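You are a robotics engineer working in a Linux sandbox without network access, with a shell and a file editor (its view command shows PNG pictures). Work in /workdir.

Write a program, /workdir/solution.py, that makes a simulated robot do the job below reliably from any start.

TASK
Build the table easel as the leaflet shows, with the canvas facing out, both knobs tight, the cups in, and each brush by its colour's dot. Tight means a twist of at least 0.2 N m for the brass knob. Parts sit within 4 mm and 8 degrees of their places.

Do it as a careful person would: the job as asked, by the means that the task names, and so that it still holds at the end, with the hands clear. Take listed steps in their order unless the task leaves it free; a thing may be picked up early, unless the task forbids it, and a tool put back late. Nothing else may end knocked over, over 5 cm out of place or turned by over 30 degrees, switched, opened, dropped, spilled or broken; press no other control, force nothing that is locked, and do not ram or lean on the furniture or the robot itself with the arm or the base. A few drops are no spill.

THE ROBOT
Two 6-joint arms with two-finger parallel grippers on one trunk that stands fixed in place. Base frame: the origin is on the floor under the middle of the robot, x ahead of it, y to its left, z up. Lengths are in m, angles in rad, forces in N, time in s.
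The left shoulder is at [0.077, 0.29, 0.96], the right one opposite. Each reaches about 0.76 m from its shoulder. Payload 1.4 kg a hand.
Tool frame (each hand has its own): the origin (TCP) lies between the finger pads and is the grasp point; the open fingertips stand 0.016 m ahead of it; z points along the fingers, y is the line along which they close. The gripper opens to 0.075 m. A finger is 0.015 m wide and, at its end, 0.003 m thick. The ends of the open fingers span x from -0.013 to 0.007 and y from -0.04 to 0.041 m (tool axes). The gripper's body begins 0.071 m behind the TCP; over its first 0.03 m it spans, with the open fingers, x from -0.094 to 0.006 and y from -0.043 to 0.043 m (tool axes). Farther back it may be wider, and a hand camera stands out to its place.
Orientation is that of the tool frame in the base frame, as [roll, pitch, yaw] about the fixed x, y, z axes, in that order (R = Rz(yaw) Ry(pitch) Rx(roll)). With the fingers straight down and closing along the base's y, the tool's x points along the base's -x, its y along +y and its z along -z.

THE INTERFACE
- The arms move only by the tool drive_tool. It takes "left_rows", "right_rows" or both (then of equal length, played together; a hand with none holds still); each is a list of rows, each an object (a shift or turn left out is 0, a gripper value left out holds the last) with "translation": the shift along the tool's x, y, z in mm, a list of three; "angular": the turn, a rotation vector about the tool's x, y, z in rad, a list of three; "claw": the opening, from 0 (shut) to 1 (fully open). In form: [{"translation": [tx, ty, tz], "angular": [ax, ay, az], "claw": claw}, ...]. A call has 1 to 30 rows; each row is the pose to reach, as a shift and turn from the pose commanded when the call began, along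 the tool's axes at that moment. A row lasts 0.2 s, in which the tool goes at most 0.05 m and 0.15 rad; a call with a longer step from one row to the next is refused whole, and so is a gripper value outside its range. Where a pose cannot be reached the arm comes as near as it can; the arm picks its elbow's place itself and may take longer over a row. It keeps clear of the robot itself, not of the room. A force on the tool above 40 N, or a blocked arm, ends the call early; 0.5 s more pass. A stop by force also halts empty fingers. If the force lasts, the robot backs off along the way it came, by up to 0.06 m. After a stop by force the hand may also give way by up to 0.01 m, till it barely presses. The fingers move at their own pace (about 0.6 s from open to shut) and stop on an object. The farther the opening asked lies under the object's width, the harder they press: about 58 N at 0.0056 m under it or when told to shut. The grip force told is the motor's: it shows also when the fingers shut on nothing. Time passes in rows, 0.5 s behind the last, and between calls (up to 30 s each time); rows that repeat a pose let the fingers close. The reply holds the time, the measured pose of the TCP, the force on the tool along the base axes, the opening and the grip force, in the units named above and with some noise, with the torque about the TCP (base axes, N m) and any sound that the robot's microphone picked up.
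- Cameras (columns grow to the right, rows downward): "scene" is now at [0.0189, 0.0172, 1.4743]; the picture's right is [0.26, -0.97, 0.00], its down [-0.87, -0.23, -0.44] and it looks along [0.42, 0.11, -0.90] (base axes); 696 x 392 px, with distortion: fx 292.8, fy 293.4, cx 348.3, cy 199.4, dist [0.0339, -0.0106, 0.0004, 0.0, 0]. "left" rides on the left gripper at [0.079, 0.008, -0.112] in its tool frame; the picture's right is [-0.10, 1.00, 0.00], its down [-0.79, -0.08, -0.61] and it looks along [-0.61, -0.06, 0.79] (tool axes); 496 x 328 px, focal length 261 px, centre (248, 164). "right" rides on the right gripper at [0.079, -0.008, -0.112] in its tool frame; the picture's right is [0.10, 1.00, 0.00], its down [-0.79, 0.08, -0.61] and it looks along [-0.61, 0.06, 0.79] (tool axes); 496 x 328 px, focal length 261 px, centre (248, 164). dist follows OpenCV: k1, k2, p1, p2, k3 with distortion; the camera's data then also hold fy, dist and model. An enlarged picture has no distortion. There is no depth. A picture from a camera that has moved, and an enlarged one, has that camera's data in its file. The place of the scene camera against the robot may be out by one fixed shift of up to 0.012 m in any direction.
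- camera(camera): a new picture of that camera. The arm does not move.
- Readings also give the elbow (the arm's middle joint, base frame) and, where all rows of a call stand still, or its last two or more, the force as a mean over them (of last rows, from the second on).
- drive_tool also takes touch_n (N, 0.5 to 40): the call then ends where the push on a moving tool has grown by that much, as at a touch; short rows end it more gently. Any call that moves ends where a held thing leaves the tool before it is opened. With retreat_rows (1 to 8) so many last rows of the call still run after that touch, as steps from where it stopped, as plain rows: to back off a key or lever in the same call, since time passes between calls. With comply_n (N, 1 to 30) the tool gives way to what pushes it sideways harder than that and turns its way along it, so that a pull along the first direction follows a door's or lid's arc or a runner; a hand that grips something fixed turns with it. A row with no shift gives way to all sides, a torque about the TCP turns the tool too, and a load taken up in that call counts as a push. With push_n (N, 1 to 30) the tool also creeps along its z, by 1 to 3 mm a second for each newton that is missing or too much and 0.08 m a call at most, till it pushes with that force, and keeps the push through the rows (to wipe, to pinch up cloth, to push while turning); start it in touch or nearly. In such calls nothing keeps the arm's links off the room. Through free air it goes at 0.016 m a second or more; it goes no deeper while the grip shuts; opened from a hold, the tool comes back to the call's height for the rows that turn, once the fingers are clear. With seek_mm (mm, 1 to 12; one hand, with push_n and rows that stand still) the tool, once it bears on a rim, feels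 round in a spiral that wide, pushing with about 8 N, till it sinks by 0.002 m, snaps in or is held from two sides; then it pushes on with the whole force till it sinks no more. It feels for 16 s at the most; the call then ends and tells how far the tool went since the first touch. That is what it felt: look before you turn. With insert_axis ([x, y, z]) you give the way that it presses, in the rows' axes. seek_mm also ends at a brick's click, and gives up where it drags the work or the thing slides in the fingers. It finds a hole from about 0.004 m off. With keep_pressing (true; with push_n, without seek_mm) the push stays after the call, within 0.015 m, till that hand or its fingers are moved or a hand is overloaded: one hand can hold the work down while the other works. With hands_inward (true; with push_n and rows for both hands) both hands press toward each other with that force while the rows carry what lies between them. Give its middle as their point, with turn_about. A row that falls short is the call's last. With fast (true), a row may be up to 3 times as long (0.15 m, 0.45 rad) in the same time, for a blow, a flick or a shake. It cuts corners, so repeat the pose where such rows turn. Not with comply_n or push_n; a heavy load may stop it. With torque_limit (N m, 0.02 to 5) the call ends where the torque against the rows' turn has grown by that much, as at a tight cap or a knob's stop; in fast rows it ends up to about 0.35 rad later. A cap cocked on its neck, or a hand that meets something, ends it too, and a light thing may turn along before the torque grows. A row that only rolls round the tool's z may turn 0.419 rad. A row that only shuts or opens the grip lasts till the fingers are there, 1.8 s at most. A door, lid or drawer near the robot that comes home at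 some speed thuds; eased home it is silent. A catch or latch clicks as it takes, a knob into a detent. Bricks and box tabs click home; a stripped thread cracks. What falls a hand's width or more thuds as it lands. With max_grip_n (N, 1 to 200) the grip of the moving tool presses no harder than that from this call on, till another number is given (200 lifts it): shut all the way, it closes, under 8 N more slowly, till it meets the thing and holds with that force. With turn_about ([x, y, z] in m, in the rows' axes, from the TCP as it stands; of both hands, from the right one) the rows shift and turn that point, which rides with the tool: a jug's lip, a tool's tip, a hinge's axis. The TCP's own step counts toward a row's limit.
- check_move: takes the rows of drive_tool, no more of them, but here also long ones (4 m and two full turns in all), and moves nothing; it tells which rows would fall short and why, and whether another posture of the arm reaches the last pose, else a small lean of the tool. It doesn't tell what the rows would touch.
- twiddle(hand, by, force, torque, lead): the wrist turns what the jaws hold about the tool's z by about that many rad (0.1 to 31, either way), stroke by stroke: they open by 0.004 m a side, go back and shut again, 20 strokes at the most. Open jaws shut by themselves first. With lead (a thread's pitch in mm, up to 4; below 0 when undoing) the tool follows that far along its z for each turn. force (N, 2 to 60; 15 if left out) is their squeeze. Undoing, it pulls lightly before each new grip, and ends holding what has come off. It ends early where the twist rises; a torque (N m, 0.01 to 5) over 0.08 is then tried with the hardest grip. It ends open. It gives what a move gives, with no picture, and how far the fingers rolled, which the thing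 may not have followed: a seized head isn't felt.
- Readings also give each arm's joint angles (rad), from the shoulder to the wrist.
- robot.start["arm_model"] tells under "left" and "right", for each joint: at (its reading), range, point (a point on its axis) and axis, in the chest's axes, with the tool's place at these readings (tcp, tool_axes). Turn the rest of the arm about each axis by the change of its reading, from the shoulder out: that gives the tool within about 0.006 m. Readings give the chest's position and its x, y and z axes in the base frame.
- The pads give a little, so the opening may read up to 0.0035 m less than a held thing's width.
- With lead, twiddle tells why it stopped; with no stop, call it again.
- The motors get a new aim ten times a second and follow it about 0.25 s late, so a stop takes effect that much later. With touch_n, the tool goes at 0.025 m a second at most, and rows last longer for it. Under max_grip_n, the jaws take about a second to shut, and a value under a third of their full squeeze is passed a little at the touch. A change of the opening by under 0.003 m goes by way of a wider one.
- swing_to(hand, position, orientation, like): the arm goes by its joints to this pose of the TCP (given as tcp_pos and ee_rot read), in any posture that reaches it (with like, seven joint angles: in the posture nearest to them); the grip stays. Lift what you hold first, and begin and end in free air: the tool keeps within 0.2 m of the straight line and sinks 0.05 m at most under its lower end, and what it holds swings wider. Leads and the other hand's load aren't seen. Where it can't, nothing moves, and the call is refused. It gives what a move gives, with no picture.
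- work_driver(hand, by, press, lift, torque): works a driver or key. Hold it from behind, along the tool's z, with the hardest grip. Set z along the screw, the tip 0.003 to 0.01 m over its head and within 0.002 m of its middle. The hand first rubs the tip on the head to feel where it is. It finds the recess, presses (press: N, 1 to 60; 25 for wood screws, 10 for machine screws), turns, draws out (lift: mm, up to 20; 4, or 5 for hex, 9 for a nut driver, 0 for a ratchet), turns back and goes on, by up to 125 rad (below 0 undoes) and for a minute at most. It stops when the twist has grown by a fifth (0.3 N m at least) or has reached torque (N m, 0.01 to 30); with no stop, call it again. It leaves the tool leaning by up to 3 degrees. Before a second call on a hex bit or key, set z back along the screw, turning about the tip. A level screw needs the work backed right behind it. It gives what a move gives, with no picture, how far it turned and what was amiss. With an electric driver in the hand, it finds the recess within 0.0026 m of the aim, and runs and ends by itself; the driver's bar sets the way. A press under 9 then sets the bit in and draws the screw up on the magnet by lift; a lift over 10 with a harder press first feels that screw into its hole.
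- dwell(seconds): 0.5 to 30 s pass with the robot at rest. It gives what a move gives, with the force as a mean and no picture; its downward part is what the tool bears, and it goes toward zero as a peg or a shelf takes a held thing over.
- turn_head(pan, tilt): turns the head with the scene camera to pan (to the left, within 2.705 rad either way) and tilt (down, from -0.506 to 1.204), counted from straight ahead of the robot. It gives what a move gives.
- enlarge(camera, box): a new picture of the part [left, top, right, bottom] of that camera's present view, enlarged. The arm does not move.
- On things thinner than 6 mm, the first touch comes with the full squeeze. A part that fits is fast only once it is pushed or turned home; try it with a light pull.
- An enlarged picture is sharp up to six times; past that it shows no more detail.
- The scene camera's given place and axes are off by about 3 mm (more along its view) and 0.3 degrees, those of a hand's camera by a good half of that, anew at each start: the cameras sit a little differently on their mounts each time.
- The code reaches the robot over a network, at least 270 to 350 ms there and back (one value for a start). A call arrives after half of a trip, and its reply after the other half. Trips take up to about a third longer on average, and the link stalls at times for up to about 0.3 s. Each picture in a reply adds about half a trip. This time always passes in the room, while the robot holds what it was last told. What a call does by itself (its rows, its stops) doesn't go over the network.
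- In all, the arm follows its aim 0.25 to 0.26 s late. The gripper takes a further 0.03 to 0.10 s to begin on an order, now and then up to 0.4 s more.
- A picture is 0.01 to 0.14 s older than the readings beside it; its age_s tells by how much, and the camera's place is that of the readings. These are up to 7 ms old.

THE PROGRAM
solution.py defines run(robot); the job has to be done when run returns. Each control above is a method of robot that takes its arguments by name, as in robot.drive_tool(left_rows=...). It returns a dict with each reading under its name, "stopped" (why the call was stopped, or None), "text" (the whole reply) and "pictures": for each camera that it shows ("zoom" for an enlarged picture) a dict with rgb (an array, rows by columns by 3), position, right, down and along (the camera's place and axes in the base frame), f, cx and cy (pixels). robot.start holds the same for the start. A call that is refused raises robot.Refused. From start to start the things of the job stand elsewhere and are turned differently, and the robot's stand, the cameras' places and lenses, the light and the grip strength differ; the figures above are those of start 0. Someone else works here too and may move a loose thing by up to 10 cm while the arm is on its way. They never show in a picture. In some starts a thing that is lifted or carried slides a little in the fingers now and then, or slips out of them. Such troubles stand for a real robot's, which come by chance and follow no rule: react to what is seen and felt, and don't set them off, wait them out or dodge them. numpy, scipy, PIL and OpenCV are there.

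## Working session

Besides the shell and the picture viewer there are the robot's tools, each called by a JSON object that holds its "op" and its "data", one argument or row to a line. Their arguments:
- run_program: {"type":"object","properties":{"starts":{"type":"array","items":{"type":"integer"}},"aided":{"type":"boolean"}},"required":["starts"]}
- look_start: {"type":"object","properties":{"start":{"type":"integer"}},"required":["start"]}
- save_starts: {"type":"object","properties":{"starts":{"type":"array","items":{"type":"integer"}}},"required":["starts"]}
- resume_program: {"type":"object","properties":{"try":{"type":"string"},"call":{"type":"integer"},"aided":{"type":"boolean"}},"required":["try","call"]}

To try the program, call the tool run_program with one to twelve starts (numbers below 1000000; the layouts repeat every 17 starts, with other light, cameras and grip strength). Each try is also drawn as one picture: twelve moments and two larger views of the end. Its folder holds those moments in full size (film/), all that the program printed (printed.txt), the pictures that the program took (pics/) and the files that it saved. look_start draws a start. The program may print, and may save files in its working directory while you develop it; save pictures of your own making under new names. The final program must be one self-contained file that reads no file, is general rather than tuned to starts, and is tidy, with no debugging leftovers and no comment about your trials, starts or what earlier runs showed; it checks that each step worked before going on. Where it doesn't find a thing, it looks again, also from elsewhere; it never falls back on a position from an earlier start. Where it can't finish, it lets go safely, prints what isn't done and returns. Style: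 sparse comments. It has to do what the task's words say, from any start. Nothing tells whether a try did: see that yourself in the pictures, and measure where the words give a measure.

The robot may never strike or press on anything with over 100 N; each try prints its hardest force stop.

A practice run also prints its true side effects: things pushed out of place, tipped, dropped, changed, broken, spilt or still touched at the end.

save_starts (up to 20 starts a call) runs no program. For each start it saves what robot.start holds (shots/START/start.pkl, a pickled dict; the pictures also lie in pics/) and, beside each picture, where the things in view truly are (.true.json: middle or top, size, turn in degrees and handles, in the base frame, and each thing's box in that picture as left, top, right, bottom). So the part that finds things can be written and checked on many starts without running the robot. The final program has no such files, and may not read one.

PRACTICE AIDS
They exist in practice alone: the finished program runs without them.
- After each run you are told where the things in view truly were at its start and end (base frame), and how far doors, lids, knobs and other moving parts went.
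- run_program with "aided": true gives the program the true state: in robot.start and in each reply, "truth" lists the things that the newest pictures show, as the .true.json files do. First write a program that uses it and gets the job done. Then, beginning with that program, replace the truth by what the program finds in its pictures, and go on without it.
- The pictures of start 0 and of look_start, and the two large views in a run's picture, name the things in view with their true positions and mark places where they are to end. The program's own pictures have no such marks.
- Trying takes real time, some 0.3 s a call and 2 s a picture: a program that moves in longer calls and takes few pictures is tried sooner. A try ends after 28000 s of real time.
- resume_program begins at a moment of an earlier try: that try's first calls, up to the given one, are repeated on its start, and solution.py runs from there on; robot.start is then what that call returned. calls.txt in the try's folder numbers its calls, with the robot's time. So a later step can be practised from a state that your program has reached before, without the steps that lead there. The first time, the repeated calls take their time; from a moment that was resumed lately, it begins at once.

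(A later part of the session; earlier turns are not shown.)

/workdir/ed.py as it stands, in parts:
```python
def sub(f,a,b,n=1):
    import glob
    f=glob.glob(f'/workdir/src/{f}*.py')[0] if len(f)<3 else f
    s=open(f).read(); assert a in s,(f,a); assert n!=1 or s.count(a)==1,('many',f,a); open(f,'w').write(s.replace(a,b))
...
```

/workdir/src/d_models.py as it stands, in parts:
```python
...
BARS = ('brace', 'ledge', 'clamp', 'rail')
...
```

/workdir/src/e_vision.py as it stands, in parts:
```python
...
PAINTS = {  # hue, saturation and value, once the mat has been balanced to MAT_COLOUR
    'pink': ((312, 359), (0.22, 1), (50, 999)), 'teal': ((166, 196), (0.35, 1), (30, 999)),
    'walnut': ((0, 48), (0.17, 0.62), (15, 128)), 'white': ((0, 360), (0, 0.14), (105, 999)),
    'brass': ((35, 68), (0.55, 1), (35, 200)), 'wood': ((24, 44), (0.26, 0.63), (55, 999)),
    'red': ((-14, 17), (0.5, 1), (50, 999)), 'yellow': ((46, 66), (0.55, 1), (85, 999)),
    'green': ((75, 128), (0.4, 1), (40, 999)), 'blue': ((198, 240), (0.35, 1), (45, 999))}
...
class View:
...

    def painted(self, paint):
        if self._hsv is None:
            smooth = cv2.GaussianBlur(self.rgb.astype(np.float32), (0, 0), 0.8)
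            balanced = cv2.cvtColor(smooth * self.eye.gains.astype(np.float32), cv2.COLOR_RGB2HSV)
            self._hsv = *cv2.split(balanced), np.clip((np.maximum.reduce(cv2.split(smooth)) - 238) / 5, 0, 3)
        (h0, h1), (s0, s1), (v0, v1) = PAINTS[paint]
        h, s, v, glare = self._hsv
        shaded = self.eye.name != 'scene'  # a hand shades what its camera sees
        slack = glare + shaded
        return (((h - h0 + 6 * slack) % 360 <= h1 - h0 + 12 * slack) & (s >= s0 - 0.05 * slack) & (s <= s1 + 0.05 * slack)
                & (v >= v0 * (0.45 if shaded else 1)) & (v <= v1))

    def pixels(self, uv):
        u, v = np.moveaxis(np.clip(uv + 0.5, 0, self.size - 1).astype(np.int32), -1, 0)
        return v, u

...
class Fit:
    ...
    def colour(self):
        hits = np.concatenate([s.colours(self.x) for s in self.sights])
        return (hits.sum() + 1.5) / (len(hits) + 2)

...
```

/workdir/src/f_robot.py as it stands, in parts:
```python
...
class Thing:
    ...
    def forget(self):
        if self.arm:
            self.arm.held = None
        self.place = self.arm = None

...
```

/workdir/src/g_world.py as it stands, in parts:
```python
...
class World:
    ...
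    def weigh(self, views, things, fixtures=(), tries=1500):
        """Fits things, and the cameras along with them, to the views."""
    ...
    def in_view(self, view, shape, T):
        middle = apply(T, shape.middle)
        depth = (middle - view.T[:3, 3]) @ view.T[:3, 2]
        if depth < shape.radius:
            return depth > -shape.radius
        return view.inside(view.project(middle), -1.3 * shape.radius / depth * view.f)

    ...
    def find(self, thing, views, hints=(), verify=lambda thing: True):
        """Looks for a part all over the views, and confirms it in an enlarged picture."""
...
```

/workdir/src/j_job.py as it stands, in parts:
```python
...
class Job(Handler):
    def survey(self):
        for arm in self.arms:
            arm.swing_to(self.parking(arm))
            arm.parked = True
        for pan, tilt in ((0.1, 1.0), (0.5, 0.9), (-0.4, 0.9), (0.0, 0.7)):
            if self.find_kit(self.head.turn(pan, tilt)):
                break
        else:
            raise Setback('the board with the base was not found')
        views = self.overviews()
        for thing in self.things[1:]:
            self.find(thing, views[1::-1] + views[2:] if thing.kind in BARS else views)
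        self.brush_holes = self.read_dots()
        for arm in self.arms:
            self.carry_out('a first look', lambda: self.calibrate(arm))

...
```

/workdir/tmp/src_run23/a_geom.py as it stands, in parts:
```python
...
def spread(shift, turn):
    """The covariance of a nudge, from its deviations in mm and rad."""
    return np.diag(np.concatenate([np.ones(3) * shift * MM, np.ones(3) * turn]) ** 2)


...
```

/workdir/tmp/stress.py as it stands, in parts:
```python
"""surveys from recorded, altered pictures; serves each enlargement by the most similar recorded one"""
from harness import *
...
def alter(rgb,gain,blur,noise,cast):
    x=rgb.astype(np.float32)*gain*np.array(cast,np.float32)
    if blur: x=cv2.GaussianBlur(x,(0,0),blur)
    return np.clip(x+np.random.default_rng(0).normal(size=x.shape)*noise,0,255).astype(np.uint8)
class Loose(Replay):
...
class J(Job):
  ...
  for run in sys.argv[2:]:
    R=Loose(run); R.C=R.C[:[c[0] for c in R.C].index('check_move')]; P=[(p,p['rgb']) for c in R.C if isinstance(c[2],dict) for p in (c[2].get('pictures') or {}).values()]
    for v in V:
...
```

```bash
cd /workdir && cat tmp/L.sh; grep -n "STEP\|SETBACK\|PLAN\|GAVE\|FAILED\|UNSURE" runs/024_start42/log.txt | cut -c1-190 | head -70; (./py tmp/stress.py "[(1.1,0.5,3,(1.03,1,.95)),(1.1,0.5,3,(.97,1,1.05))]" 22_30 24_42 24_28 23_21 > tmp/st1.txt 2>&1 &)
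```

```text
L () 
{ 
    awk -v a=$2 -v b=$3 '{n=substr($1,2)+0; if(n>=a&&n<=b) print}' runs/$1/log.txt | cut -c1-${4:-150}
}
14:#18 follow FAILED upright s195:0.42/0.4 col 0.75 x2 2.82 [0.0 0.0 0.0 0.0 0.0 0.0]
15:#20 follow UNSURE upright s61:0.51/-0.0 col 0.92 x2 0.00 [0.0 0.0 0.0 0.0 0.0 0.0]
34:#36 follow UNSURE upright l18:0.43/0.8 col 0.79 x2 1.03 [0.0 0.0 0.0 0.0 0.0 0.0]
45:#48 STEP 0 board within reach real 90 cpu 16
47:#48 STEP 1 left upright real 90 cpu 16
53:#49 PLAN left 1.26 [-1.7 0.0 131.0] z [8.7 0.1 -5.0] jaws 36.00 seat 0.00 0
56:#53 follow FAILED upright l74:0.68/-1.4 col 0.50 x2 17.83 [0.0 0.0 0.0 0.0 0.0 0.0]
58:#54 follow FAILED upright s43:0.29/0.6 col 0.75 x2 11.08 [0.0 0.0 0.0 0.0 0.0 0.0]
59:#54 SETBACK left upright it is not where it was
68:#62 follow UNSURE upright s210:0.51/-0.1 col 0.85 x2 0.01 [0.0 0.0 0.0 0.0 0.0 0.0]
69:#65 follow UNSURE upright s81:0.50/0.2 col 0.93 x2 0.50 [0.0 0.0 0.0 0.0 0.0 0.0]
74:#74 PLAN right 1.49 [-0.0 -1.7 131.0] z [-0.1 8.7 -5.0] jaws 30.00 seat 0.00 0
81:#81 SETBACK left upright the grasp missed
93:#97 PLAN left 1.58 [-1.3 0.0 166.5] z [6.4 0.0 -7.7] jaws 36.00 seat 0.00 0
109:#112 SETBACK left upright the grasp missed
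114:#113 follow FAILED rail s41:0.36/0.1 col 0.38 x2 2.64 [0.0 0.0 0.0 0.0 0.0 0.0]
117:#114 follow FAILED rail s99:0.29/0.0 col 0.38 x2 0.03 [0.0 0.0 0.0 0.0 0.0 0.0]
129:#134 follow FAILED upright s200:0.49/-0.7 col 0.85 x2 1.64 [0.0 0.0 0.0 0.0 0.0 0.0]
134:#146 PLAN right 1.73 [-1.7 0.0 131.0] z [8.7 0.1 -5.0] jaws 36.00 seat 0.00 0
144:#157 SETBACK left upright the grasp missed
154:#171 follow UNSURE upright r117:0.74/0.2 s166:0.44/-0.3 col 0.97 x2 3.00 [0.0 0.0 0.0 0.0 0.0 0.0]
156:#174 PLAN right 1.81 [-0.0 -1.3 166.5] z [-0.0 6.4 -7.7] jaws 30.00 seat 0.00 0
162:#179 follow FAILED upright r107:0.53/-1.6 col 0.92 x2 2.50 [0.0 0.0 0.0 0.0 0.0 0.0]
164:#180 follow UNSURE upright s62:0.77/-3.8 col 0.69 x2 28.73 [0.0 0.0 0.0 0.0 0.0 0.0]
165:#180 SETBACK left upright it is not where it was
173:#188 follow FAILED upright s160:0.45/0.2 col 0.95 x2 0.67 [0.0 0.0 0.0 0.0 0.0 0.0]
174:#191 follow UNSURE upright s86:0.50/0.0 col 0.94 x2 0.04 [0.0 0.0 0.0 0.0 0.0 0.0]
175:#192 follow UNSURE upright s185:0.52/0.1 col 0.75 x2 1.93 [0.0 0.0 0.0 0.0 0.0 0.0]
179:#203 PLAN left 2.03 [-0.0 -1.7 131.0] z [0.1 -8.7 -5.0] jaws 30.00 seat 0.00 0
188:#209 follow FAILED cup l41:0.35/0.1 col 0.27 x2 0.02 [0.0 0.0 0.0 0.0 0.0 0.0]
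227:#235 STEP 2 right upright real 517 cpu 58
233:#236 SETBACK right upright no grasp serves
238:#237 SETBACK right upright no grasp serves
243:#238 SETBACK right upright no grasp serves
248:#239 SETBACK right upright no grasp serves
253:#240 SETBACK right upright no grasp serves
258:#241 SETBACK right upright no grasp serves
263:#242 SETBACK right upright no grasp serves
268:#243 SETBACK right upright no grasp serves
269:#243 GAVE UP right upright
```

```bash
cd /workdir && cat src/h_plan.py
```

```text
from g_world import *  #dev


# ---------------------------------------------------------------- grasps and paths

class Grasp:
    """The tool's pose on a part. Point lies between the pads; their tips end dip below it and at most deep past it (mm)."""

    def __init__(self, point, yaw, tilt, width, cost=0.0, dip=99, frame=np.eye(4), deep=14):
        R = tool_axes(yaw * DEG, tilt * DEG)
        beyond = np.clip((dip - 5.7 * abs(R[2, 0])) / max(-R[2, 2], 0.01), 3, deep)
        self.G = at_mm(*point) @ frame @ pose(R=R) @ at_mm(z=beyond - 16)
        self.width, self.cost = width * MM, cost


def bar_grasps(kind):
    """Across the bar; leaning to the front, where that keeps the hand's camera clear of the uprights."""
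    (front, _, bottom), (back, _, top) = SHAPES[kind].low / MM, SHAPES[kind].high / MM
    top = min(top, 11.8)
    leans = {'brace': (0, 8, 12, 16, 20, 24), 'ledge': (0, 8, 12, 16, 20), 'clamp': (0, 9), 'rail': (0, 10, 18)}[kind]
    spots = (-30, -15, 0, 10, 20, 30, 40) + (87,) * (kind == 'brace')
    for lean, yaw, tilt, y, shallow in itertools.product(leans, (90, -90), range(-60, 61, 5), spots, (0, 3.3)):
        frame = spin(EY, -lean)
        width = frame[:3, 0] @ [back - front, 0, top - bottom]
        point = np.array([back, y, top]) - frame[:3, 0] * width / 2 + frame[:3, 2] * (shallow - 5 * (lean == 0))
        cost = (lean / 20) ** 2 + min(y / 60, 1) ** 2 + (tilt / 80) ** 2 + shallow / (2.5 if lean else 6)
        yield Grasp(point, yaw, tilt, width, cost, 6.5, frame)


def grasps(kind):
    product = itertools.product
    if kind in BARS:
        return list(bar_grasps(kind))
    if kind == 'base':
        return [Grasp((-30, y, 19), 0, tilt, 38, ((tilt - 65) / 20) ** 2, 12) for y, tilt in product(POSTS, range(30, 66, 5))]
    if kind == 'upright':
        return [Grasp((0, 0, z), yaw, tilt, 14 if yaw else 20, min(abs(tilt - 50) / 60, 1) ** 2 + z / 400 + (deep < 14), deep=deep)
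                for z, yaw, tilt, deep in product((180, 165, 150, 130, 110), (0, 90), range(-130, 131, 10), (14, 4.5))]
    if kind == 'canvas':
        return [Grasp((0, y, 89), yaw, tilt, 12.9, (y / 60) ** 2)
                for y, yaw, tilt in product(range(-40, 41, 10), (90, -90), range(-60, 61, 5))]
    if kind == 'peg':
        return [Grasp((0, 0, z), 0, tilt, 14, ((tilt - 40) / 60) ** 2 + ((z + 10) / 6) ** 2, 5, spin(EY, -90))
                for z, tilt in product((-10, -12, -14, -16), range(-20, 61, 5))]
    if kind == 'cup':
        return [Grasp((0, 0, z), 0, tilt, 30, (tilt / 120) ** 2 + abs(z - 32) / 30, dip, deep=9)
                for (z, dip), tilt in product(((32, 8), (20, 12), (10, 8)), range(-140, 141, 5))]
    if kind == 'knob':
        return [Grasp((0, 0, 9.5), 0, tilt, 25.8, ((tilt - 50) / 30) ** 2, 7) for tilt in range(-40, 66, 5)]
    return [Grasp((0, 0, z), 0, tilt, 14, min(abs(tilt - 30) / 60, 1) ** 2 + z / 60 + (deep < 14), deep=deep)
            for z, tilt, deep in product((52, 60, 76), range(-130, 131, 10), (14, 4.5))]


def twins(kind):
    """The turns that leave a part looking the same."""
    count = {'peg': 8, 'upright': 2, 'brace': 2, 'rail': 2}.get(kind, 24 if kind in ROUND else 1)
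    return np.array([spin(EZ, 360 * k / count) for k in range(count)])


class Seat:
    """A part's place. short(d) is its pose d mm before it is home; it engages at depth and is guided from snug on."""

    def __init__(self, short, depth, forces=(), wiggle=0.0, cost=0.0, snug=999):
        self.short, self.depth, self.forces, self.wiggle, self.cost, self.snug = short, depth, forces, wiggle, cost, snug
        self.caught, self.start, self.stop = max(depth - 6.5, 3.2), depth + 16, 0

    def stretch(self, start, stop, cost=0.0):
        """The same seat, for a grasp that takes the part along a stretch of its way only."""
        seat = copy.copy(self)
        seat.start, seat.stop, seat.cost = start, stop, self.cost + cost
        return seat

    def way(self):
        marks = [self.start, *np.linspace(min(self.depth, self.start), self.stop, int(self.depth / 17) + 2)]
        return np.array([self.short(d) for d in marks])

    def axis(self):
        return unit(self.short(0)[:3, 3] - self.short(1)[:3, 3])

    def left(self, thing):
        """How many mm the part still has to go."""
        return float((self.short(0)[:3, 3] - thing.T[:3, 3]) @ self.axis()) / MM

    def twin(self, thing):
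        """Of the turns that leave the part looking the same, the one that it has here."""
        return max(twins(thing.kind), key=lambda turn: ((self.short(0) @ turn)[:3, :3] * thing.T[:3, :3]).sum())

    def has(self, thing, left=3.0, aside=None, degrees=6.5):
        """Whether the part is in, with no more than so much left to go."""
        T, aside = self.short(self.left(thing)) @ self.twin(thing), aside or (3.2 if thing.kind == 'canvas' else 5.5)
        turn = angle(T[:3, 2], thing.T[:3, 2]) if thing.kind in ROUND else norm(gap(thing.T, T)[3:])
        return -4 < self.left(thing) < left and norm(thing.T[:3, 3] - T[:3, 3]) < aside * MM and turn < degrees * DEG

    def engages(self, thing):
        return bool(self.forces) and self.has(thing, self.caught, 7, 15)


def lying(T, cost=0.0):
    return Seat(lambda d: shifted(T, EZ * d * MM), 16, cost=cost)


def as_found(thing):
    """The canvas may also be taken at a slant: the closing fingers then tip it forward in its rack."""
    T, leans = thing.T, (0, 5, 9, 13, 17, 21) if thing.kind == 'canvas' and thing.T[2, 2] > 0.9 else (0,)
    return [lying(turned_about(T, apply(T, EZ * 0.089), -T[:3, 1] * lean * DEG), (lean / 15) ** 2) for lean in leans]


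class Transfer:
    """Finds the cheapest chain of grasps that takes a part from the first of some stations to the second,
    if need be by way of the others. A station is a list of seats. Clearances are worked out only when they matter."""

    def __init__(self, planner, thing, stations):
        self.planner, self.thing = planner, thing
        self.obstacles = planner.obstacles(planner.arms[0], thing)
        self.holds = list(itertools.product(planner.arms, grasps(thing.kind)))
        self.prices = np.array([g.cost for _, g in self.holds])
        self.tools = np.array([g.G for _, g in self.holds])
        for failed in planner.mishaps:
            alike = (self.tools[:, :3, :3] * failed.grasp.G[:3, :3]).sum((1, 2)) > 2.95
            self.prices += np.array([arm is failed.arm for arm, _ in self.holds]) * (0.2 + 0.4 * alike)
        self.tips = np.array([apply(g.G, np.vstack([f.points + EY * k * g.width / 2 for k, f in FINGERS.items()]))
                              for _, g in self.holds])
        self.variants, self.costs, self.rated = [], [], {}
        self.least = np.zeros((0, len(self.holds)))
        self.extend(stations)

    def extend(self, stations):
        turns = twins(self.thing.kind)
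        for seats in stations:
            ways = np.concatenate([seat.way() @ turns[:, None] for seat in seats])
            floor = min(apply(ways[0, -1], self.thing.shape.points)[:, 2].min(), self.planner.kit[2, 3])
            above = (self.tips @ ways[:, -1, 2, :3].T).min(1) + ways[:, -1, 2, 3] > floor - MM - self.planner.leeway
            costs = np.full(above.shape, np.inf)
            for arm in self.planner.arms:
                h, j = np.nonzero(above & np.array([[a is arm] for a, _ in self.holds]))
                far = norm(ways[0, -1, :3, 3] - arm.chain.shoulder)
                costs[h, j] = self.planner.strain(arm, ways[j] @ self.tools[h, None]) + far
            self.variants.append(list(itertools.product(seats, turns)))
            self.costs.append(costs + [seat.cost for seat, _ in self.variants[-1]])
        self.least = np.array([costs.min(1) for costs in self.costs])

    def rate(self, station, hold):
        """Adds the cost of clearance to a hold's best variant at a station. False if that was done before."""
        j = self.costs[station][hold].argmin()
        if (station, hold, j) in self.rated:
            return False
        (arm, grasp), (seat, turn) = self.holds[hold], self.variants[station][j]
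        if clearance([(PALM, grasp.G), (CAMERAS[arm.side], grasp.G)], [(self.thing.shape, np.eye(4))], 0.01) < 4 * MM:
            rating = (np.inf,)
        elif seat.forces:
            rating = (self.planner.crowding(arm, seat.way()[::-1] @ turn @ grasp.G, grasp.width + 5 * MM, self.obstacles),)
        else:
            rating = self.planner.way_out(arm, seat.short(0) @ turn @ grasp.G, grasp.width, self.obstacles)
        self.rated[station, hold, j] = rating
        self.costs[station][hold, j] += rating[0] - 0.1
        self.least[station, hold] = self.costs[station][hold].min()
        return True

    def leg(self, a, b):
        while True:
            totals = self.least[a] + self.least[b] + self.prices
            hold = totals.argmin()
            if totals[hold] == np.inf:
                return None
            if not (self.rate(b, hold) or self.rate(a, hold)):
                break
        i, j = (self.costs[station][hold].argmin() for station in (a, b))
        (arm, grasp), (start, turn), (seat, twin) = self.holds[hold], self.variants[a][i], self.variants[b][j]
        return SimpleNamespace(cost=totals[hold], thing=self.thing, arm=arm, grasp=grasp, approach=self.rated[a, hold, i][1:],
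                               turn=inv(self.thing.T) @ start.short(0) @ turn, seat=seat, twin=twin)

    def detour(self, limit):
        """The first leg of the cheapest chain with the fewest stops, none of whose legs costs over the limit."""
        best = (2 * limit, None)
        for tries in range(60 * (len(self.least) > 2)):
            onward = [(self.least + self.least[1] + self.prices).min(1)]
            while len(onward) < (5 if onward[-1][0] == np.inf else 2):
                by_hold = (self.least[2:] + onward[-1][2:, None]).min(0)
                onward.append((self.least + by_hold + self.prices).min(1))
            if onward[-1][0] + 0.1 * tries >= best[0]:
                break
            chain = [0]
            for rest in onward[-2::-1]:
                chain.append(2 + ((self.least[2:] + self.least[chain[-1]] + self.prices).min(1) + rest[2:]).argmin())
            legs = [self.leg(a, b) for a, b in zip(chain, chain[1:] + [1])]
            if all(leg and leg.cost < limit for leg in legs):
                best = min(best, (sum(leg.cost for leg in legs), legs[0]), key=lambda option: option[0])
                note('  detour', tries, chain, np.array([leg.cost for leg in legs]), len(self.rated))  #dev
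        return best[1]


class Planner(World):
    MARGIN, leeway = 0.022, 0.0

    def obstacles(self, arm, but=None):
        other = self.other(arm)
        return ([(s, self.kit) for s in [TABLE, LEAFLET, MAT] + PROPS + RACKS] + [(TRUNK, arm.mount)]
                + [(t.shape, t.T) for t in self.known() if t.arm is not arm and t is not but]
                + other.body(other.q, other.width)[:6 * (but is None)])

    def room(self, arm, q, width, obstacles, enough, load=()):
        """The clearance of fingers and load, or that of the rest of the arm less a margin."""
        body = arm.body(q, width)
        near = clearance(body[4:] + [(s, body[2][1] @ T) for s, T in load], obstacles, enough)
        if body[2][1][0, 3] - arm.mount[0, 3] < 0.4:  # the robot guards its trunk by the readings
            near = clearance(arm.body(q - arm.q + arm.angles, width), [(TRUNK, arm.mount)], near + 4 * MM) - 4 * MM
        return clearance(body[:4], obstacles, near + 4 * MM) - 4 * MM

    def escape(self, arm, q, room):
        """The shortest straight way out of a tight place, as joint angles."""
        H, here, best = arm.tool(q), room(q), [q]
        ways = [-H[:3, 2], EZ, -self.kit[:3, 0]]
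        ways += [unit(a + b) for a, b in itertools.combinations(ways, 2)] + [EY, -EY]
        paths, most = [[q] for _ in ways], here + 3 * MM
        for distance in np.arange(0.01, 0.3 * (here < 0.012), 0.01):
            for k in [k for k, path in enumerate(paths) if path]:
                q = arm.joints(shifted(H, ways[k] * distance))
                free = room(q)
                paths[k] = paths[k] + [q] if arm.slack(q) > 0.02 and free > min(here - 0.5 * MM, 0.6 * here) else None
                if paths[k] and free > most:
                    best, most = paths[k], free
            if most > self.MARGIN:
                break
        return best

    def route(self, arm, ends, room):
        """A free path in joint space, by two trees that grow toward each other."""
        rng = self.rng
        tools = [arm.tool(q) for q in ends]
        rooms = [room(q) - 2 * MM for q in ends]

        def length(step):
            return norm(step[:3]) + 0.18 * norm(step[3:])

        def advance(a, b, margin=self.MARGIN):
            done = s = 0.0
            while done < 1:
                q = a + (b - a) * s
                need = min(margin, *(r + 0.12 * length(gap(arm.tool(q), H)) for r, H in zip(rooms, tools)))
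                spare = room(q) - min(need, max(need * care, 5 * MM))
                if spare < 0:
                    break
                done, s = s, min(1.0, s + (spare + 0.012) / max(length(arm.chain.jacobian(q) @ (b - a)), 1e-6))
            return done

        def grow(tree, target):
            branch = min(tree, key=lambda path: norm(path[-1] - target))
            done = advance(branch[-1], target)
            if done > 0.1:
                tree.append(branch + [branch[-1] + (target - branch[-1]) * (done if done == 1 else 0.8 * done)])
            return done

        def cut_short(path):
            if len(path) < 3:
                return path
            last = next((k for k in range(len(path) - 1, 1, -1) if advance(path[0], path[k]) == 1), 1)
            return [path[0]] + cut_short(path[last:])

        def keep_low(path):
            for k in list(range(1, len(path) - 1)) * 16:
                a, b, c = path[k - 1:k + 2]
                H = arm.tool(b + (a + (c - a) * rng.uniform() - b) * 0.4 * rng.uniform())
                q = arm.joints(shifted(H, -EZ * 0.06 * rng.uniform() * (H[2, 3] > max(T[2, 3] for T in tools))))
                if arm.tool(q)[2, 3] < arm.tool(b)[2, 3] and arm.slack(q) > 0.06 and all(
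                        advance(q, end, 0.036) == 1 for end in (a, c)):
                    path[k] = q
            return path

        care = 1.0
        if advance(*ends) == 1:
            return list(ends)
        trees = [[[q]] for q in ends]
        for k in range(1500):
            tree, other, care = trees[k % 2], trees[1 - k % 2], min(1, 120 / (k + 1))
            q = tree[rng.integers(len(tree))][-1]
            H = shifted(arm.tool(q + (other[0][0] - q) * rng.uniform() ** 2), EZ * 0.25 * rng.uniform(0.2, 1) ** 2)
            scatter = min(0.03 * k, 1.5) * rng.uniform()
            target = arm.joints(nudged(H, rng.normal(size=6) * np.repeat([0.08, 0.4], 3) * scatter))
            if arm.slack(target) > 0.06 and grow(tree, target) > 0.1 and grow(other, tree[-1][-1]) == 1:
                note('  route', k)  #dev
                path, care = cut_short(trees[0][-1] + trees[1][-1][-2::-1]), 1.0
                return keep_low(path) if arm.held else path
        raise Setback('no free way for the %s arm' % arm.name)

    def travel(self, arm, H, jaws=None):
        """Takes the tool to a pose through free air, slowly where things are near."""
        obstacles, load = self.obstacles(arm), [(arm.held.shape, arm.held.place)] if arm.held else []
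        arm.trim = np.zeros(3)

        def room(q, width=max(jaws or 0, arm.width)):
            return self.room(arm, q, width, obstacles, 0.05, load)

        out = self.escape(arm, arm.q, lambda q: room(q, arm.width))
        arm.glide([arm.tool(q) for q in out[1:]], 0.015)
        home = self.escape(arm, arm.joints(H), room)
        path = self.route(arm, (arm.q, home[-1]), room) + home[-2::-1]
        fine = np.vstack([np.linspace(a, b, int(np.abs(b - a).max() / 0.01) + 2) for a, b in zip(path, path[1:])])
        poses = [arm.tool(q) for q in fine]
        steps = np.array([gap(B, A) for A, B in zip(poses, poses[1:])])
        care = self.MARGIN / np.clip([room(q) for q in fine[::5]], self.MARGIN / 3, self.MARGIN)
        time = np.max([np.linalg.norm(steps[:, :3], axis=1) / 0.04, np.linalg.norm(steps[:, 3:], axis=1) / 0.12,
                       np.abs(np.diff(fine, axis=0)).max(1) / 0.14], axis=0)
        time = (time * care.repeat(5)[:len(time)]).cumsum()
        count = math.ceil(time[-1]) + 2
        pace = np.minimum(np.minimum(np.arange(count), np.arange(count)[::-1]) + 1, 3).cumsum()
        marks = np.searchsorted(time, pace[:-1] / pace[-1] * time[-1])
        arm.glide([poses[k] for k in marks] + [H], 0.048, jaws)
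        off = gap(arm.aim, arm.reading)
        if norm(off[:3]) > 15 * MM or norm(off[3:]) > 0.06:
            note('travel OFF', off / MM)  #dev
            arm.anchor(arm.reading)
            raise Setback('the %s arm did not get there' % arm.name)

    def park(self, arm):
        if not arm.parked:
            self.travel(arm, self.parking(arm))
            arm.anchor(arm.aim)
            arm.parked = True

    def parking(self, arm):
        return arm.mount @ pose([0.2, 0.58 * arm.side, 1.03], tool_axes(arm.side * 1.1, 0.4))

    def view_from_hand(self, arm, targets, busy=(), unlike=None, distances=(0.22, 0.27, 0.34), dips=(20, 30, 40, 50, 65)):
        """Brings a free hand's camera to where it sees the points, from another side than unlike does."""
        targets = np.atleast_2d(targets)
        middle, options = targets.mean(0), []
        first = unit((self.head.camera[:3, 3] if unlike is None else unlike) - middle)
        for yaw, dip, roll, distance in itertools.product(range(0, 360, 15), dips, (0, 25, -25), distances):
            along = rot(EZ * yaw * DEG) @ rot(EY * dip * DEG) @ rot(EX * roll * DEG)
            C = pose(middle - along[:, 0] * distance, along[:, [1, 2, 0]]) @ spin(EX, -14)
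            H = C @ inv(arm.lens)
            cost = 4 * distance + abs(roll) / 100 + 3 * max(0, 0.9 - angle(-along[:, 0], first))
            options.append((cost + norm(H[:3, 3] - arm.H[:3, 3]), H, C[:3, 3]))
        joints = arm.joints(np.array([H for _, H, _ in options]))
        obstacles = self.obstacles(arm) + list(busy)
        blockers = self.blockers(arm)[0] + [(s, T, 5 * MM) for s, T in busy]
        for k in sorted(np.flatnonzero(arm.slack(joints) > 0.1), key=lambda k: options[k][0]):
            _, H, eye = options[k]
            X = targets + unit(eye - targets) * 0.02
            if unhidden(eye, X, blockers).all() and self.room(arm, joints[k], OPENING, obstacles, 0.04) > 0.03:
                self.travel(arm, H, OPENING)
                return True
        return False

    def strain(self, arm, poses):
        """A cost for being near the ends of the arm's reach, over the last axis of an array of poses."""
        q = arm.joints(poses)
        slack = arm.slack(q).min(-1)
        cost = 2 * np.maximum(0, 1 - slack / 0.18) ** 2 + 0.08 * (q[..., 4:] ** 2).sum(-1).mean(-1)
        return np.where(slack > 0.025, cost, np.inf)

    def crowding(self, arm, poses, width, obstacles, forced=False):
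        least = 8 * MM
        for q in arm.joints(np.array(poses)):
            least = self.room(arm, q, width, obstacles, least)
            if least < 0.5 * MM - self.leeway and not forced:
                return np.inf
        return 1.5 * (1 - least / (8 * MM)) ** 2

    def way_out(self, arm, H, width, obstacles, forced=False):
        """The cost, opening and offset with which the open hand best comes to or leaves a pose."""
        best, back = (np.inf, None, None), -H[:3, 2]
        for extra, cost in ((16, 0.0), (10, 0.15), (6, 0.5)):
            jaws = min(width + extra * MM, OPENING)
            here = self.crowding(arm, [H], jaws, obstacles, forced)
            for k, way in enumerate((back, unit(back + EZ), EZ)):
                poses = np.array([shifted(H, way * d) for d in (0, 0.012, 0.025, 0.04)])
                total = cost + 0.05 * k + min(self.strain(arm, poses), 3 if forced else np.inf)
                if total + here < best[0]:
                    later = self.crowding(arm, poses[1:], jaws, obstacles, forced)
                    total += max(here, later) + 0.3 * later
                    best = min(best, (total, jaws, way * 0.04), key=lambda option: option[0])
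        return best

    def stages(self, thing):
        """Free places where the part could be put down: on the mat, and for a bar across the base."""
        obstacles = [(s, T) for s, T in self.obstacles(self.arms[0], thing) if s not in (MAT, TABLE)]
        spots = list(itertools.product(range(-160, 60, 15), range(-400, 401, 25), range(0, 360, 15)))
        usual, others = RESTS.get(thing.kind, ([], []))
        seats = []
        for x, turn in itertools.product((-34, -40, -46) * (thing.kind in BARS), (0, 180)):
            T = self.base.T @ at_mm(x, 0, BASE_TOP) @ spin(EZ, turn) @ resting(thing.kind, usual[0])
            if clearance([(thing.shape, T)], [(t.shape, t.T) for t in self.known()[1:] if t is not thing], 0.01) > 7 * MM:
                seats.append([lying(T)])
        for degrees in others + usual[:1] * (thing.kind not in SLOTS):
            rest, count = resting(thing.kind, degrees), len(seats) + 250
            for x, y, yaw in np.random.default_rng(0).permutation(spots):
                T = at_mm(x, y) @ spin(EZ, yaw) @ rest
                if len(seats) < count and MAT.outside(apply(T, thing.shape.points)[:, :2], 2).max() < -8 * MM:
                    room = clearance([(thing.shape, self.kit @ T)], obstacles, 0.04)
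                    if room > 0.014:
                        seats.append([lying(self.kit @ T, (1 - room / 0.04) ** 2)])
        return seats

    def cheapest(self, things, seats):
        transfers = [Transfer(self, thing, [as_found(thing), seats]) for thing in things]
        best = min(filter(None, (transfer.leg(0, 1) for transfer in transfers)), key=lambda leg: leg.cost, default=None)
        for transfer in transfers * (best is None or bool(best.cost > 5)):
            transfer.extend(self.stages(transfer.thing))
            first = transfer.detour(best.cost - 1 if best else np.inf)
            if first:
                return first
        return best

    def plan(self, things, seats):
        """The next move of one of the parts: into a seat, or else to where it can be grasped better."""
        for thing in things:
            self.settle(thing)
        for self.leeway in (0.0, 2.5 * MM):
            best = self.cheapest(things, seats)
            if best:
                return best
        for thing in things:
            if not thing.fitted:
                thing.forget()
        raise Setback('no grasp serves')
```

```bash
cd /workdir && sleep 120; cat tmp/st1.txt; cat > tmp/stress2.py <<'E'
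from stress import *
V=eval(sys.argv[1])
for run in sys.argv[2:]:
    R=Loose(run); R.C=R.C[:[c[0] for c in R.C].index('check_move')]; P=[(p,p['rgb']) for c in R.C if isinstance(c[2],dict) for p in (c[2].get('pictures') or {}).values()]
    for v in V:
        for p,rgb in P: p['rgb']=alter(rgb,*v)
        R.n=R.k=0; f=io.StringIO(); devlog.HOOK.update(n=lambda:R.k,file=f); j=J(R); e=''
        j.survey()
        print(run,*[(lambda w:w[2][:4]+':'+w[3].split(':')[1].split('/')[0][1:]+'/'+w[5][1:])(l.split()) for l in f.getvalue().splitlines() if l.split()[1]=='follow' and l.split()[2] not in('FAILED','UNSURE')],flush=True)
E
./py tmp/stress2.py "[(1,0,0,(1,1,1))]" 24_42 23_33 23_21 24_28 21_19
```

```text
22_30 1.1 0.73  missing [] [] []
22_30 1.1 0.73  missing [] [] []
24_42 1.1 0.73  missing [] ['upright:[-0.6 20.2 1.2] tilt 1/0', 'brace:[2.2 1.2 -4.4] tilt 1/0'] []
24_42 1.1 0.73  missing [] ['brace:[2.2 1.2 -4.5] tilt 1/0'] []
24_28 1.1 0.72  missing [] [] []
24_28 1.1 0.72  missing [] ['knob:[-1.7 2.3 4.4] tilt 5/0'] []
23_21 1.1 0.69  missing ['brace'] [] ['FAILED brace s384:0.49/-0.5 col 0.95']
23_21 1.1 0.68  missing [] ['brace:[3.4 1.4 -5.9] tilt 1/0', 'rail:[-2.4 -3.1 5.2] tilt 1/0'] []
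24_42 canv:.84/.98 ledg:.98/.91 clam:.99/.96 rail:.96/.92 red:.69/.95 yell:.72/.96 gree:.82/.95 blue:.61/.86 upri:.70/.95 upri:.85/.95 brac:.99/.95 cup:.88/.97 cup:.75/.98 knob:.81/.97 knob:.93/.89 peg:.93/.98 peg:.94/.94
23_33 canv:.84/.98 ledg:.98/.91 clam:.98/.95 rail:.98/.97 red:.78/.95 yell:.70/.86 gree:.84/.81 blue:.70/.86 upri:.84/.95 upri:.77/.95 brac:.99/.95 cup:.82/.98 cup:.78/.98 knob:.88/.93 knob:.87/.76 peg:.94/.98 peg:.92/.98
23_21 canv:.90/.98 ledg:.98/.91 clam:.90/.87 rail:.97/.97 red:.81/.95 yell:.74/.89 gree:.83/.86 blue:.72/.81 upri:.78/.95 upri:.79/.95 brac:.99/.95 cup:.79/.98 cup:.87/.94 knob:.77/.97 knob:.74/.98 peg:.85/.98 peg:.93/.98
24_28 canv:.89/.90 ledg:.98/.94 clam:.98/.98 rail:.95/.97 red:.79/.96 yell:.78/.95 gree:.83/.89 blue:.70/.82 upri:.68/.95 upri:.87/.93 brac:.99/.95 cup:.87/.93 cup:.86/.94 knob:.72/.97 knob:.86/.89 peg:.91/.94 peg:.93/.94
21_19 canv:.91/.90 ledg:.98/.94 clam:.98/.97 rail:.96/.96 red:.78/.96 yell:.81/.89 gree:.82/.96 blue:.76/.82 upri:.67/.95 upri:.79/.95 brac:.98/.95 cup:.85/.90 cup:.87/.98 knob:.77/.97 knob:.92/.98 peg:.92/.98 peg:.89/.98
```

```bash
cd /workdir && cat > tmp/stress3.py <<'E'
from stress import *
V=eval(sys.argv[1])
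for run in sys.argv[2:]:
    R=Loose(run); R.C=R.C[:[c[0] for c in R.C].index('check_move')]; P=[(p,p['rgb']) for c in R.C if isinstance(c[2],dict) for p in (c[2].get('pictures') or {}).values()]
    for v in V:
        for p,rgb in P: p['rgb']=alter(rgb,*v)
        R.n=R.k=0; f=io.StringIO(); devlog.HOOK.update(n=lambda:R.k,file=f); j=J(R); e=''
        fa=j.find_at
        def find_at(thing,views,poses):
            o=[]
            for T in poses:
                thing.put(T, spread(1, 0.015)); shown = [v for v in views if j.in_view(v, thing.shape, T)]
                fit = j.weigh(shown, [thing], tries=300); o.append(f'{fit.count}:{fit.match:.2f}/{fit.colour():.2f}')
            thing.forget()
            if o: print(' ',thing.kind,*o)
            return fa(thing,views,poses)
        j.find_at=find_at
        print(run,v); j.survey()
E
./py tmp/stress3.py "[(1,0,0,(1,1,1)),(1.1,0.5,3,(1.03,1,.95))]" 24_42 21_19
```

```text
24_42 (1, 0, 0, (1, 1, 1))
  canvas 213:0.81/0.99
  red 71:0.77/0.07 73:0.78/0.07 74:0.70/0.97 68:0.80/0.07
  yellow 71:0.77/0.97 73:0.78/0.07 44:0.72/0.19 68:0.83/0.07
  green 40:0.77/0.88 73:0.78/0.07 44:0.72/0.19 68:0.83/0.82
  blue 36:0.76/0.25 73:0.78/0.72 45:0.72/0.19 36:0.88/0.11
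  upright 169:0.87/0.97 174:0.87/0.97
  upright 168:0.88/0.97 78:0.90/0.92
24_42 (1.1, 0.5, 3, (1.03, 1, 0.95))
  canvas 213:0.76/0.74
  red 71:0.78/0.07 73:0.78/0.07 74:0.71/0.97 68:0.71/0.07
  yellow 71:0.78/0.97 73:0.78/0.07 38:0.73/0.38 68:0.71/0.07
  green 37:0.77/0.88 73:0.79/0.07 38:0.73/0.38 68:0.72/0.82
  blue 38:0.78/0.38 73:0.79/0.72 38:0.73/0.38 36:0.78/0.19
  upright 167:0.86/0.31 174:0.87/0.97
  upright 167:0.86/0.31 62:0.89/0.75
21_19 (1, 0, 0, (1, 1, 1))
  canvas 220:0.87/0.91
  red 74:0.84/0.06 76:0.77/0.06 78:0.81/0.98 69:0.75/0.06
  yellow 74:0.84/0.90 76:0.77/0.06 28:0.81/0.07 69:0.75/0.06
  green 24:0.82/0.09 76:0.77/0.06 27:0.83/0.07 69:0.75/0.83
  blue 8:0.88/0.07 76:0.77/0.75 33:0.82/0.07 34:0.75/0.11
  upright 197:0.80/0.97 193:0.85/0.97
  upright 196:0.78/0.97 44:0.78/0.75
21_19 (1.1, 0.5, 3, (1.03, 1, 0.95))
  canvas 220:0.87/0.91
  red 74:0.83/0.06 76:0.77/0.06 77:0.81/0.94 69:0.75/0.06
  yellow 74:0.83/0.90 76:0.77/0.06 32:0.82/0.08 69:0.75/0.10
  green 31:0.83/0.09 76:0.77/0.06 27:0.80/0.07 69:0.75/0.83
  blue 36:0.82/0.08 76:0.77/0.71 35:0.80/0.07 32:0.77/0.19
  upright 196:0.79/0.97 194:0.84/0.97
  upright 197:0.78/0.97 75:0.85/0.75
```

```bash
cd /workdir && rm -rf tmp/src_run24b && cp -r src tmp/src_run24b && cat > tmp/e1.py <<'E'
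from ed import *
cut('e',"    def painted(self, paint):","    def pixels(self, uv):",'''    def painted(self, paint):
        """Where the picture may show a paint. Red that is cut off at full brightness may truly be stronger."""
        if self._hsv is None:
            smooth = cv2.GaussianBlur(self.rgb.astype(np.float32), (0, 0), 0.8)
            cut = (smooth[..., :1] > 246) & (np.minimum(smooth[..., 1:2], smooth[..., 2:]) < 222)
            guesses = [smooth * (1 + cut * EX * more) * self.eye.gains for more in (0, 0.12, 0.25)]
            self._hsv = np.stack([cv2.split(cv2.cvtColor(np.float32(rgb), cv2.COLOR_RGB2HSV)) for rgb in guesses], 1)
        (h0, h1), (s0, s1), (v0, v1) = PAINTS[paint]
        h, s, v = self._hsv
        shaded = self.eye.name != 'scene'  # a hand shades what its camera sees
        return (((h - h0 + 6 * shaded) % 360 <= h1 - h0 + 12 * shaded) & (s >= s0 - 0.05 * shaded) & (s <= s1 + 0.05 * shaded)
                & (v >= v0 * (0.45 if shaded else 1)) & (v <= v1)).any(0)

''')
sub('j',"self.find(thing, views[1::-1] + views[2:] if thing.kind in BARS else views)","self.find(thing, views[1::-1] + views[2:] if thing.kind in BARS else views, verify=lambda t: t.kind not in SLOTS)")
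E
cat ed.py; ./py tmp/e1.py; sed -n 52,72p src/e_vision.py
(./py tmp/stress.py "[(1,0,0,(1,1,1)),(1.1,0.5,3,(1.03,1,.95)),(1.2,0.7,3,(1.05,1,.93))]" 22_30 24_28 24_44 > tmp/st1.txt 2>&1 &) ; ./py tmp/stress.py "[(1,0,0,(1,1,1)),(1.1,0.5,3,(1.03,1,.95)),(1.2,0.7,3,(1.05,1,.93))]" 24_42 23_21 23_33; sleep 10; cat tmp/st1.txt
```

```text
def sub(f,a,b,n=1):
    import glob
    f=glob.glob(f'/workdir/src/{f}*.py')[0] if len(f)<3 else f
    s=open(f).read(); assert a in s,(f,a); assert n!=1 or s.count(a)==1,('many',f,a); open(f,'w').write(s.replace(a,b))
def cut(f,a,b,new):
    import glob
    f=glob.glob(f'/workdir/src/{f}*.py')[0] if len(f)<3 else f
    s=open(f).read(); i=s.index(a); j=s.index(b,i+1) if b else len(s); open(f,'w').write(s[:i]+new+s[j:])
        return self.T[:3, 3] + ray * (z - self.T[2, 3]) / np.minimum(ray[..., 2:], -1e-3)

    def painted(self, paint):
        """Where the picture may show a paint. Red that is cut off at full brightness may truly be stronger."""
        if self._hsv is None:
            smooth = cv2.GaussianBlur(self.rgb.astype(np.float32), (0, 0), 0.8)
            cut = (smooth[..., :1] > 246) & (np.minimum(smooth[..., 1:2], smooth[..., 2:]) < 222)
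            guesses = [smooth * (1 + cut * EX * more) * self.eye.gains for more in (0, 0.12, 0.25)]
            self._hsv = np.stack([cv2.split(cv2.cvtColor(np.float32(rgb), cv2.COLOR_RGB2HSV)) for rgb in guesses], 1)
        (h0, h1), (s0, s1), (v0, v1) = PAINTS[paint]
        h, s, v = self._hsv
        shaded = self.eye.name != 'scene'  # a hand shades what its camera sees
        return (((h - h0 + 6 * shaded) % 360 <= h1 - h0 + 12 * shaded) & (s >= s0 - 0.05 * shaded) & (s <= s1 + 0.05 * shaded)
                & (v >= v0 * (0.45 if shaded else 1)) & (v <= v1)).any(0)

    def pixels(self, uv):
        u, v = np.moveaxis(np.clip(uv + 0.5, 0, self.size - 1).astype(np.int32), -1, 0)
        return v, u

    def tones(self):
        """Brightness and two colour differences, in linear light."""
24_42 1 0.8  missing [] [] []
24_42 1.1 0.73  missing [] [] []
24_42 1.2 0.67  missing ['blue'] ['cup:[3.5 -1.9 -4.4] tilt 4/0'] ['UNSURE blue s86:0.57/-0.6 col 0.86']
23_21 1 0.75  missing [] ['brace:[2.8 1.1 -5.0] tilt 1/0', 'rail:[-1.6 -2.3 3.6] tilt 1/0'] []
23_21 1.1 0.69  missing [] ['brace:[2.9 1.2 -5.0] tilt 1/0'] []
23_21 1.2 0.63  missing [] ['rail:[-1.4 -2.4 3.8] tilt 0/0', 'cup:[-0.4 0.7 0.9] tilt 174/0'] []
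23_33 1 0.87  missing [] [] []
23_33 1.1 0.79  missing [] ['ledge:[-1.7 -1.5 4.1] tilt 1/0', 'cup:[2.8 -1.7 -3.7] tilt 3/0'] []
23_33 1.2 0.73  missing [] ['cup:[3.8 -2.4 -3.6] tilt 180/0'] []
22_30 1 0.8  missing [] [] []
22_30 1.1 0.73  missing [] [] []
22_30 1.2 0.67  missing [] [] []
24_28 1 0.79  missing [] [] []
24_28 1.1 0.72  missing [] [] []
24_28 1.2 0.66  missing [] ['cup:[0.7 -0.1 -1.0] tilt 174/0', 'cup:[3.6 -1.1 -3.4] tilt 178/0'] []
24_44 1 0.84  missing [] ['knob:[-1.3 1.4 4.4] tilt 8/0'] []
24_44 1.1 0.78  missing [] ['cup:[0.7 -0.1 -2.0] tilt 174/0'] []
24_44 1.2 0.71  missing [] ['cup:[-0.6 0.4 6.2] tilt 175/0', 'cup:[-1.2 0.8 2.5] tilt 173/0'] []
```

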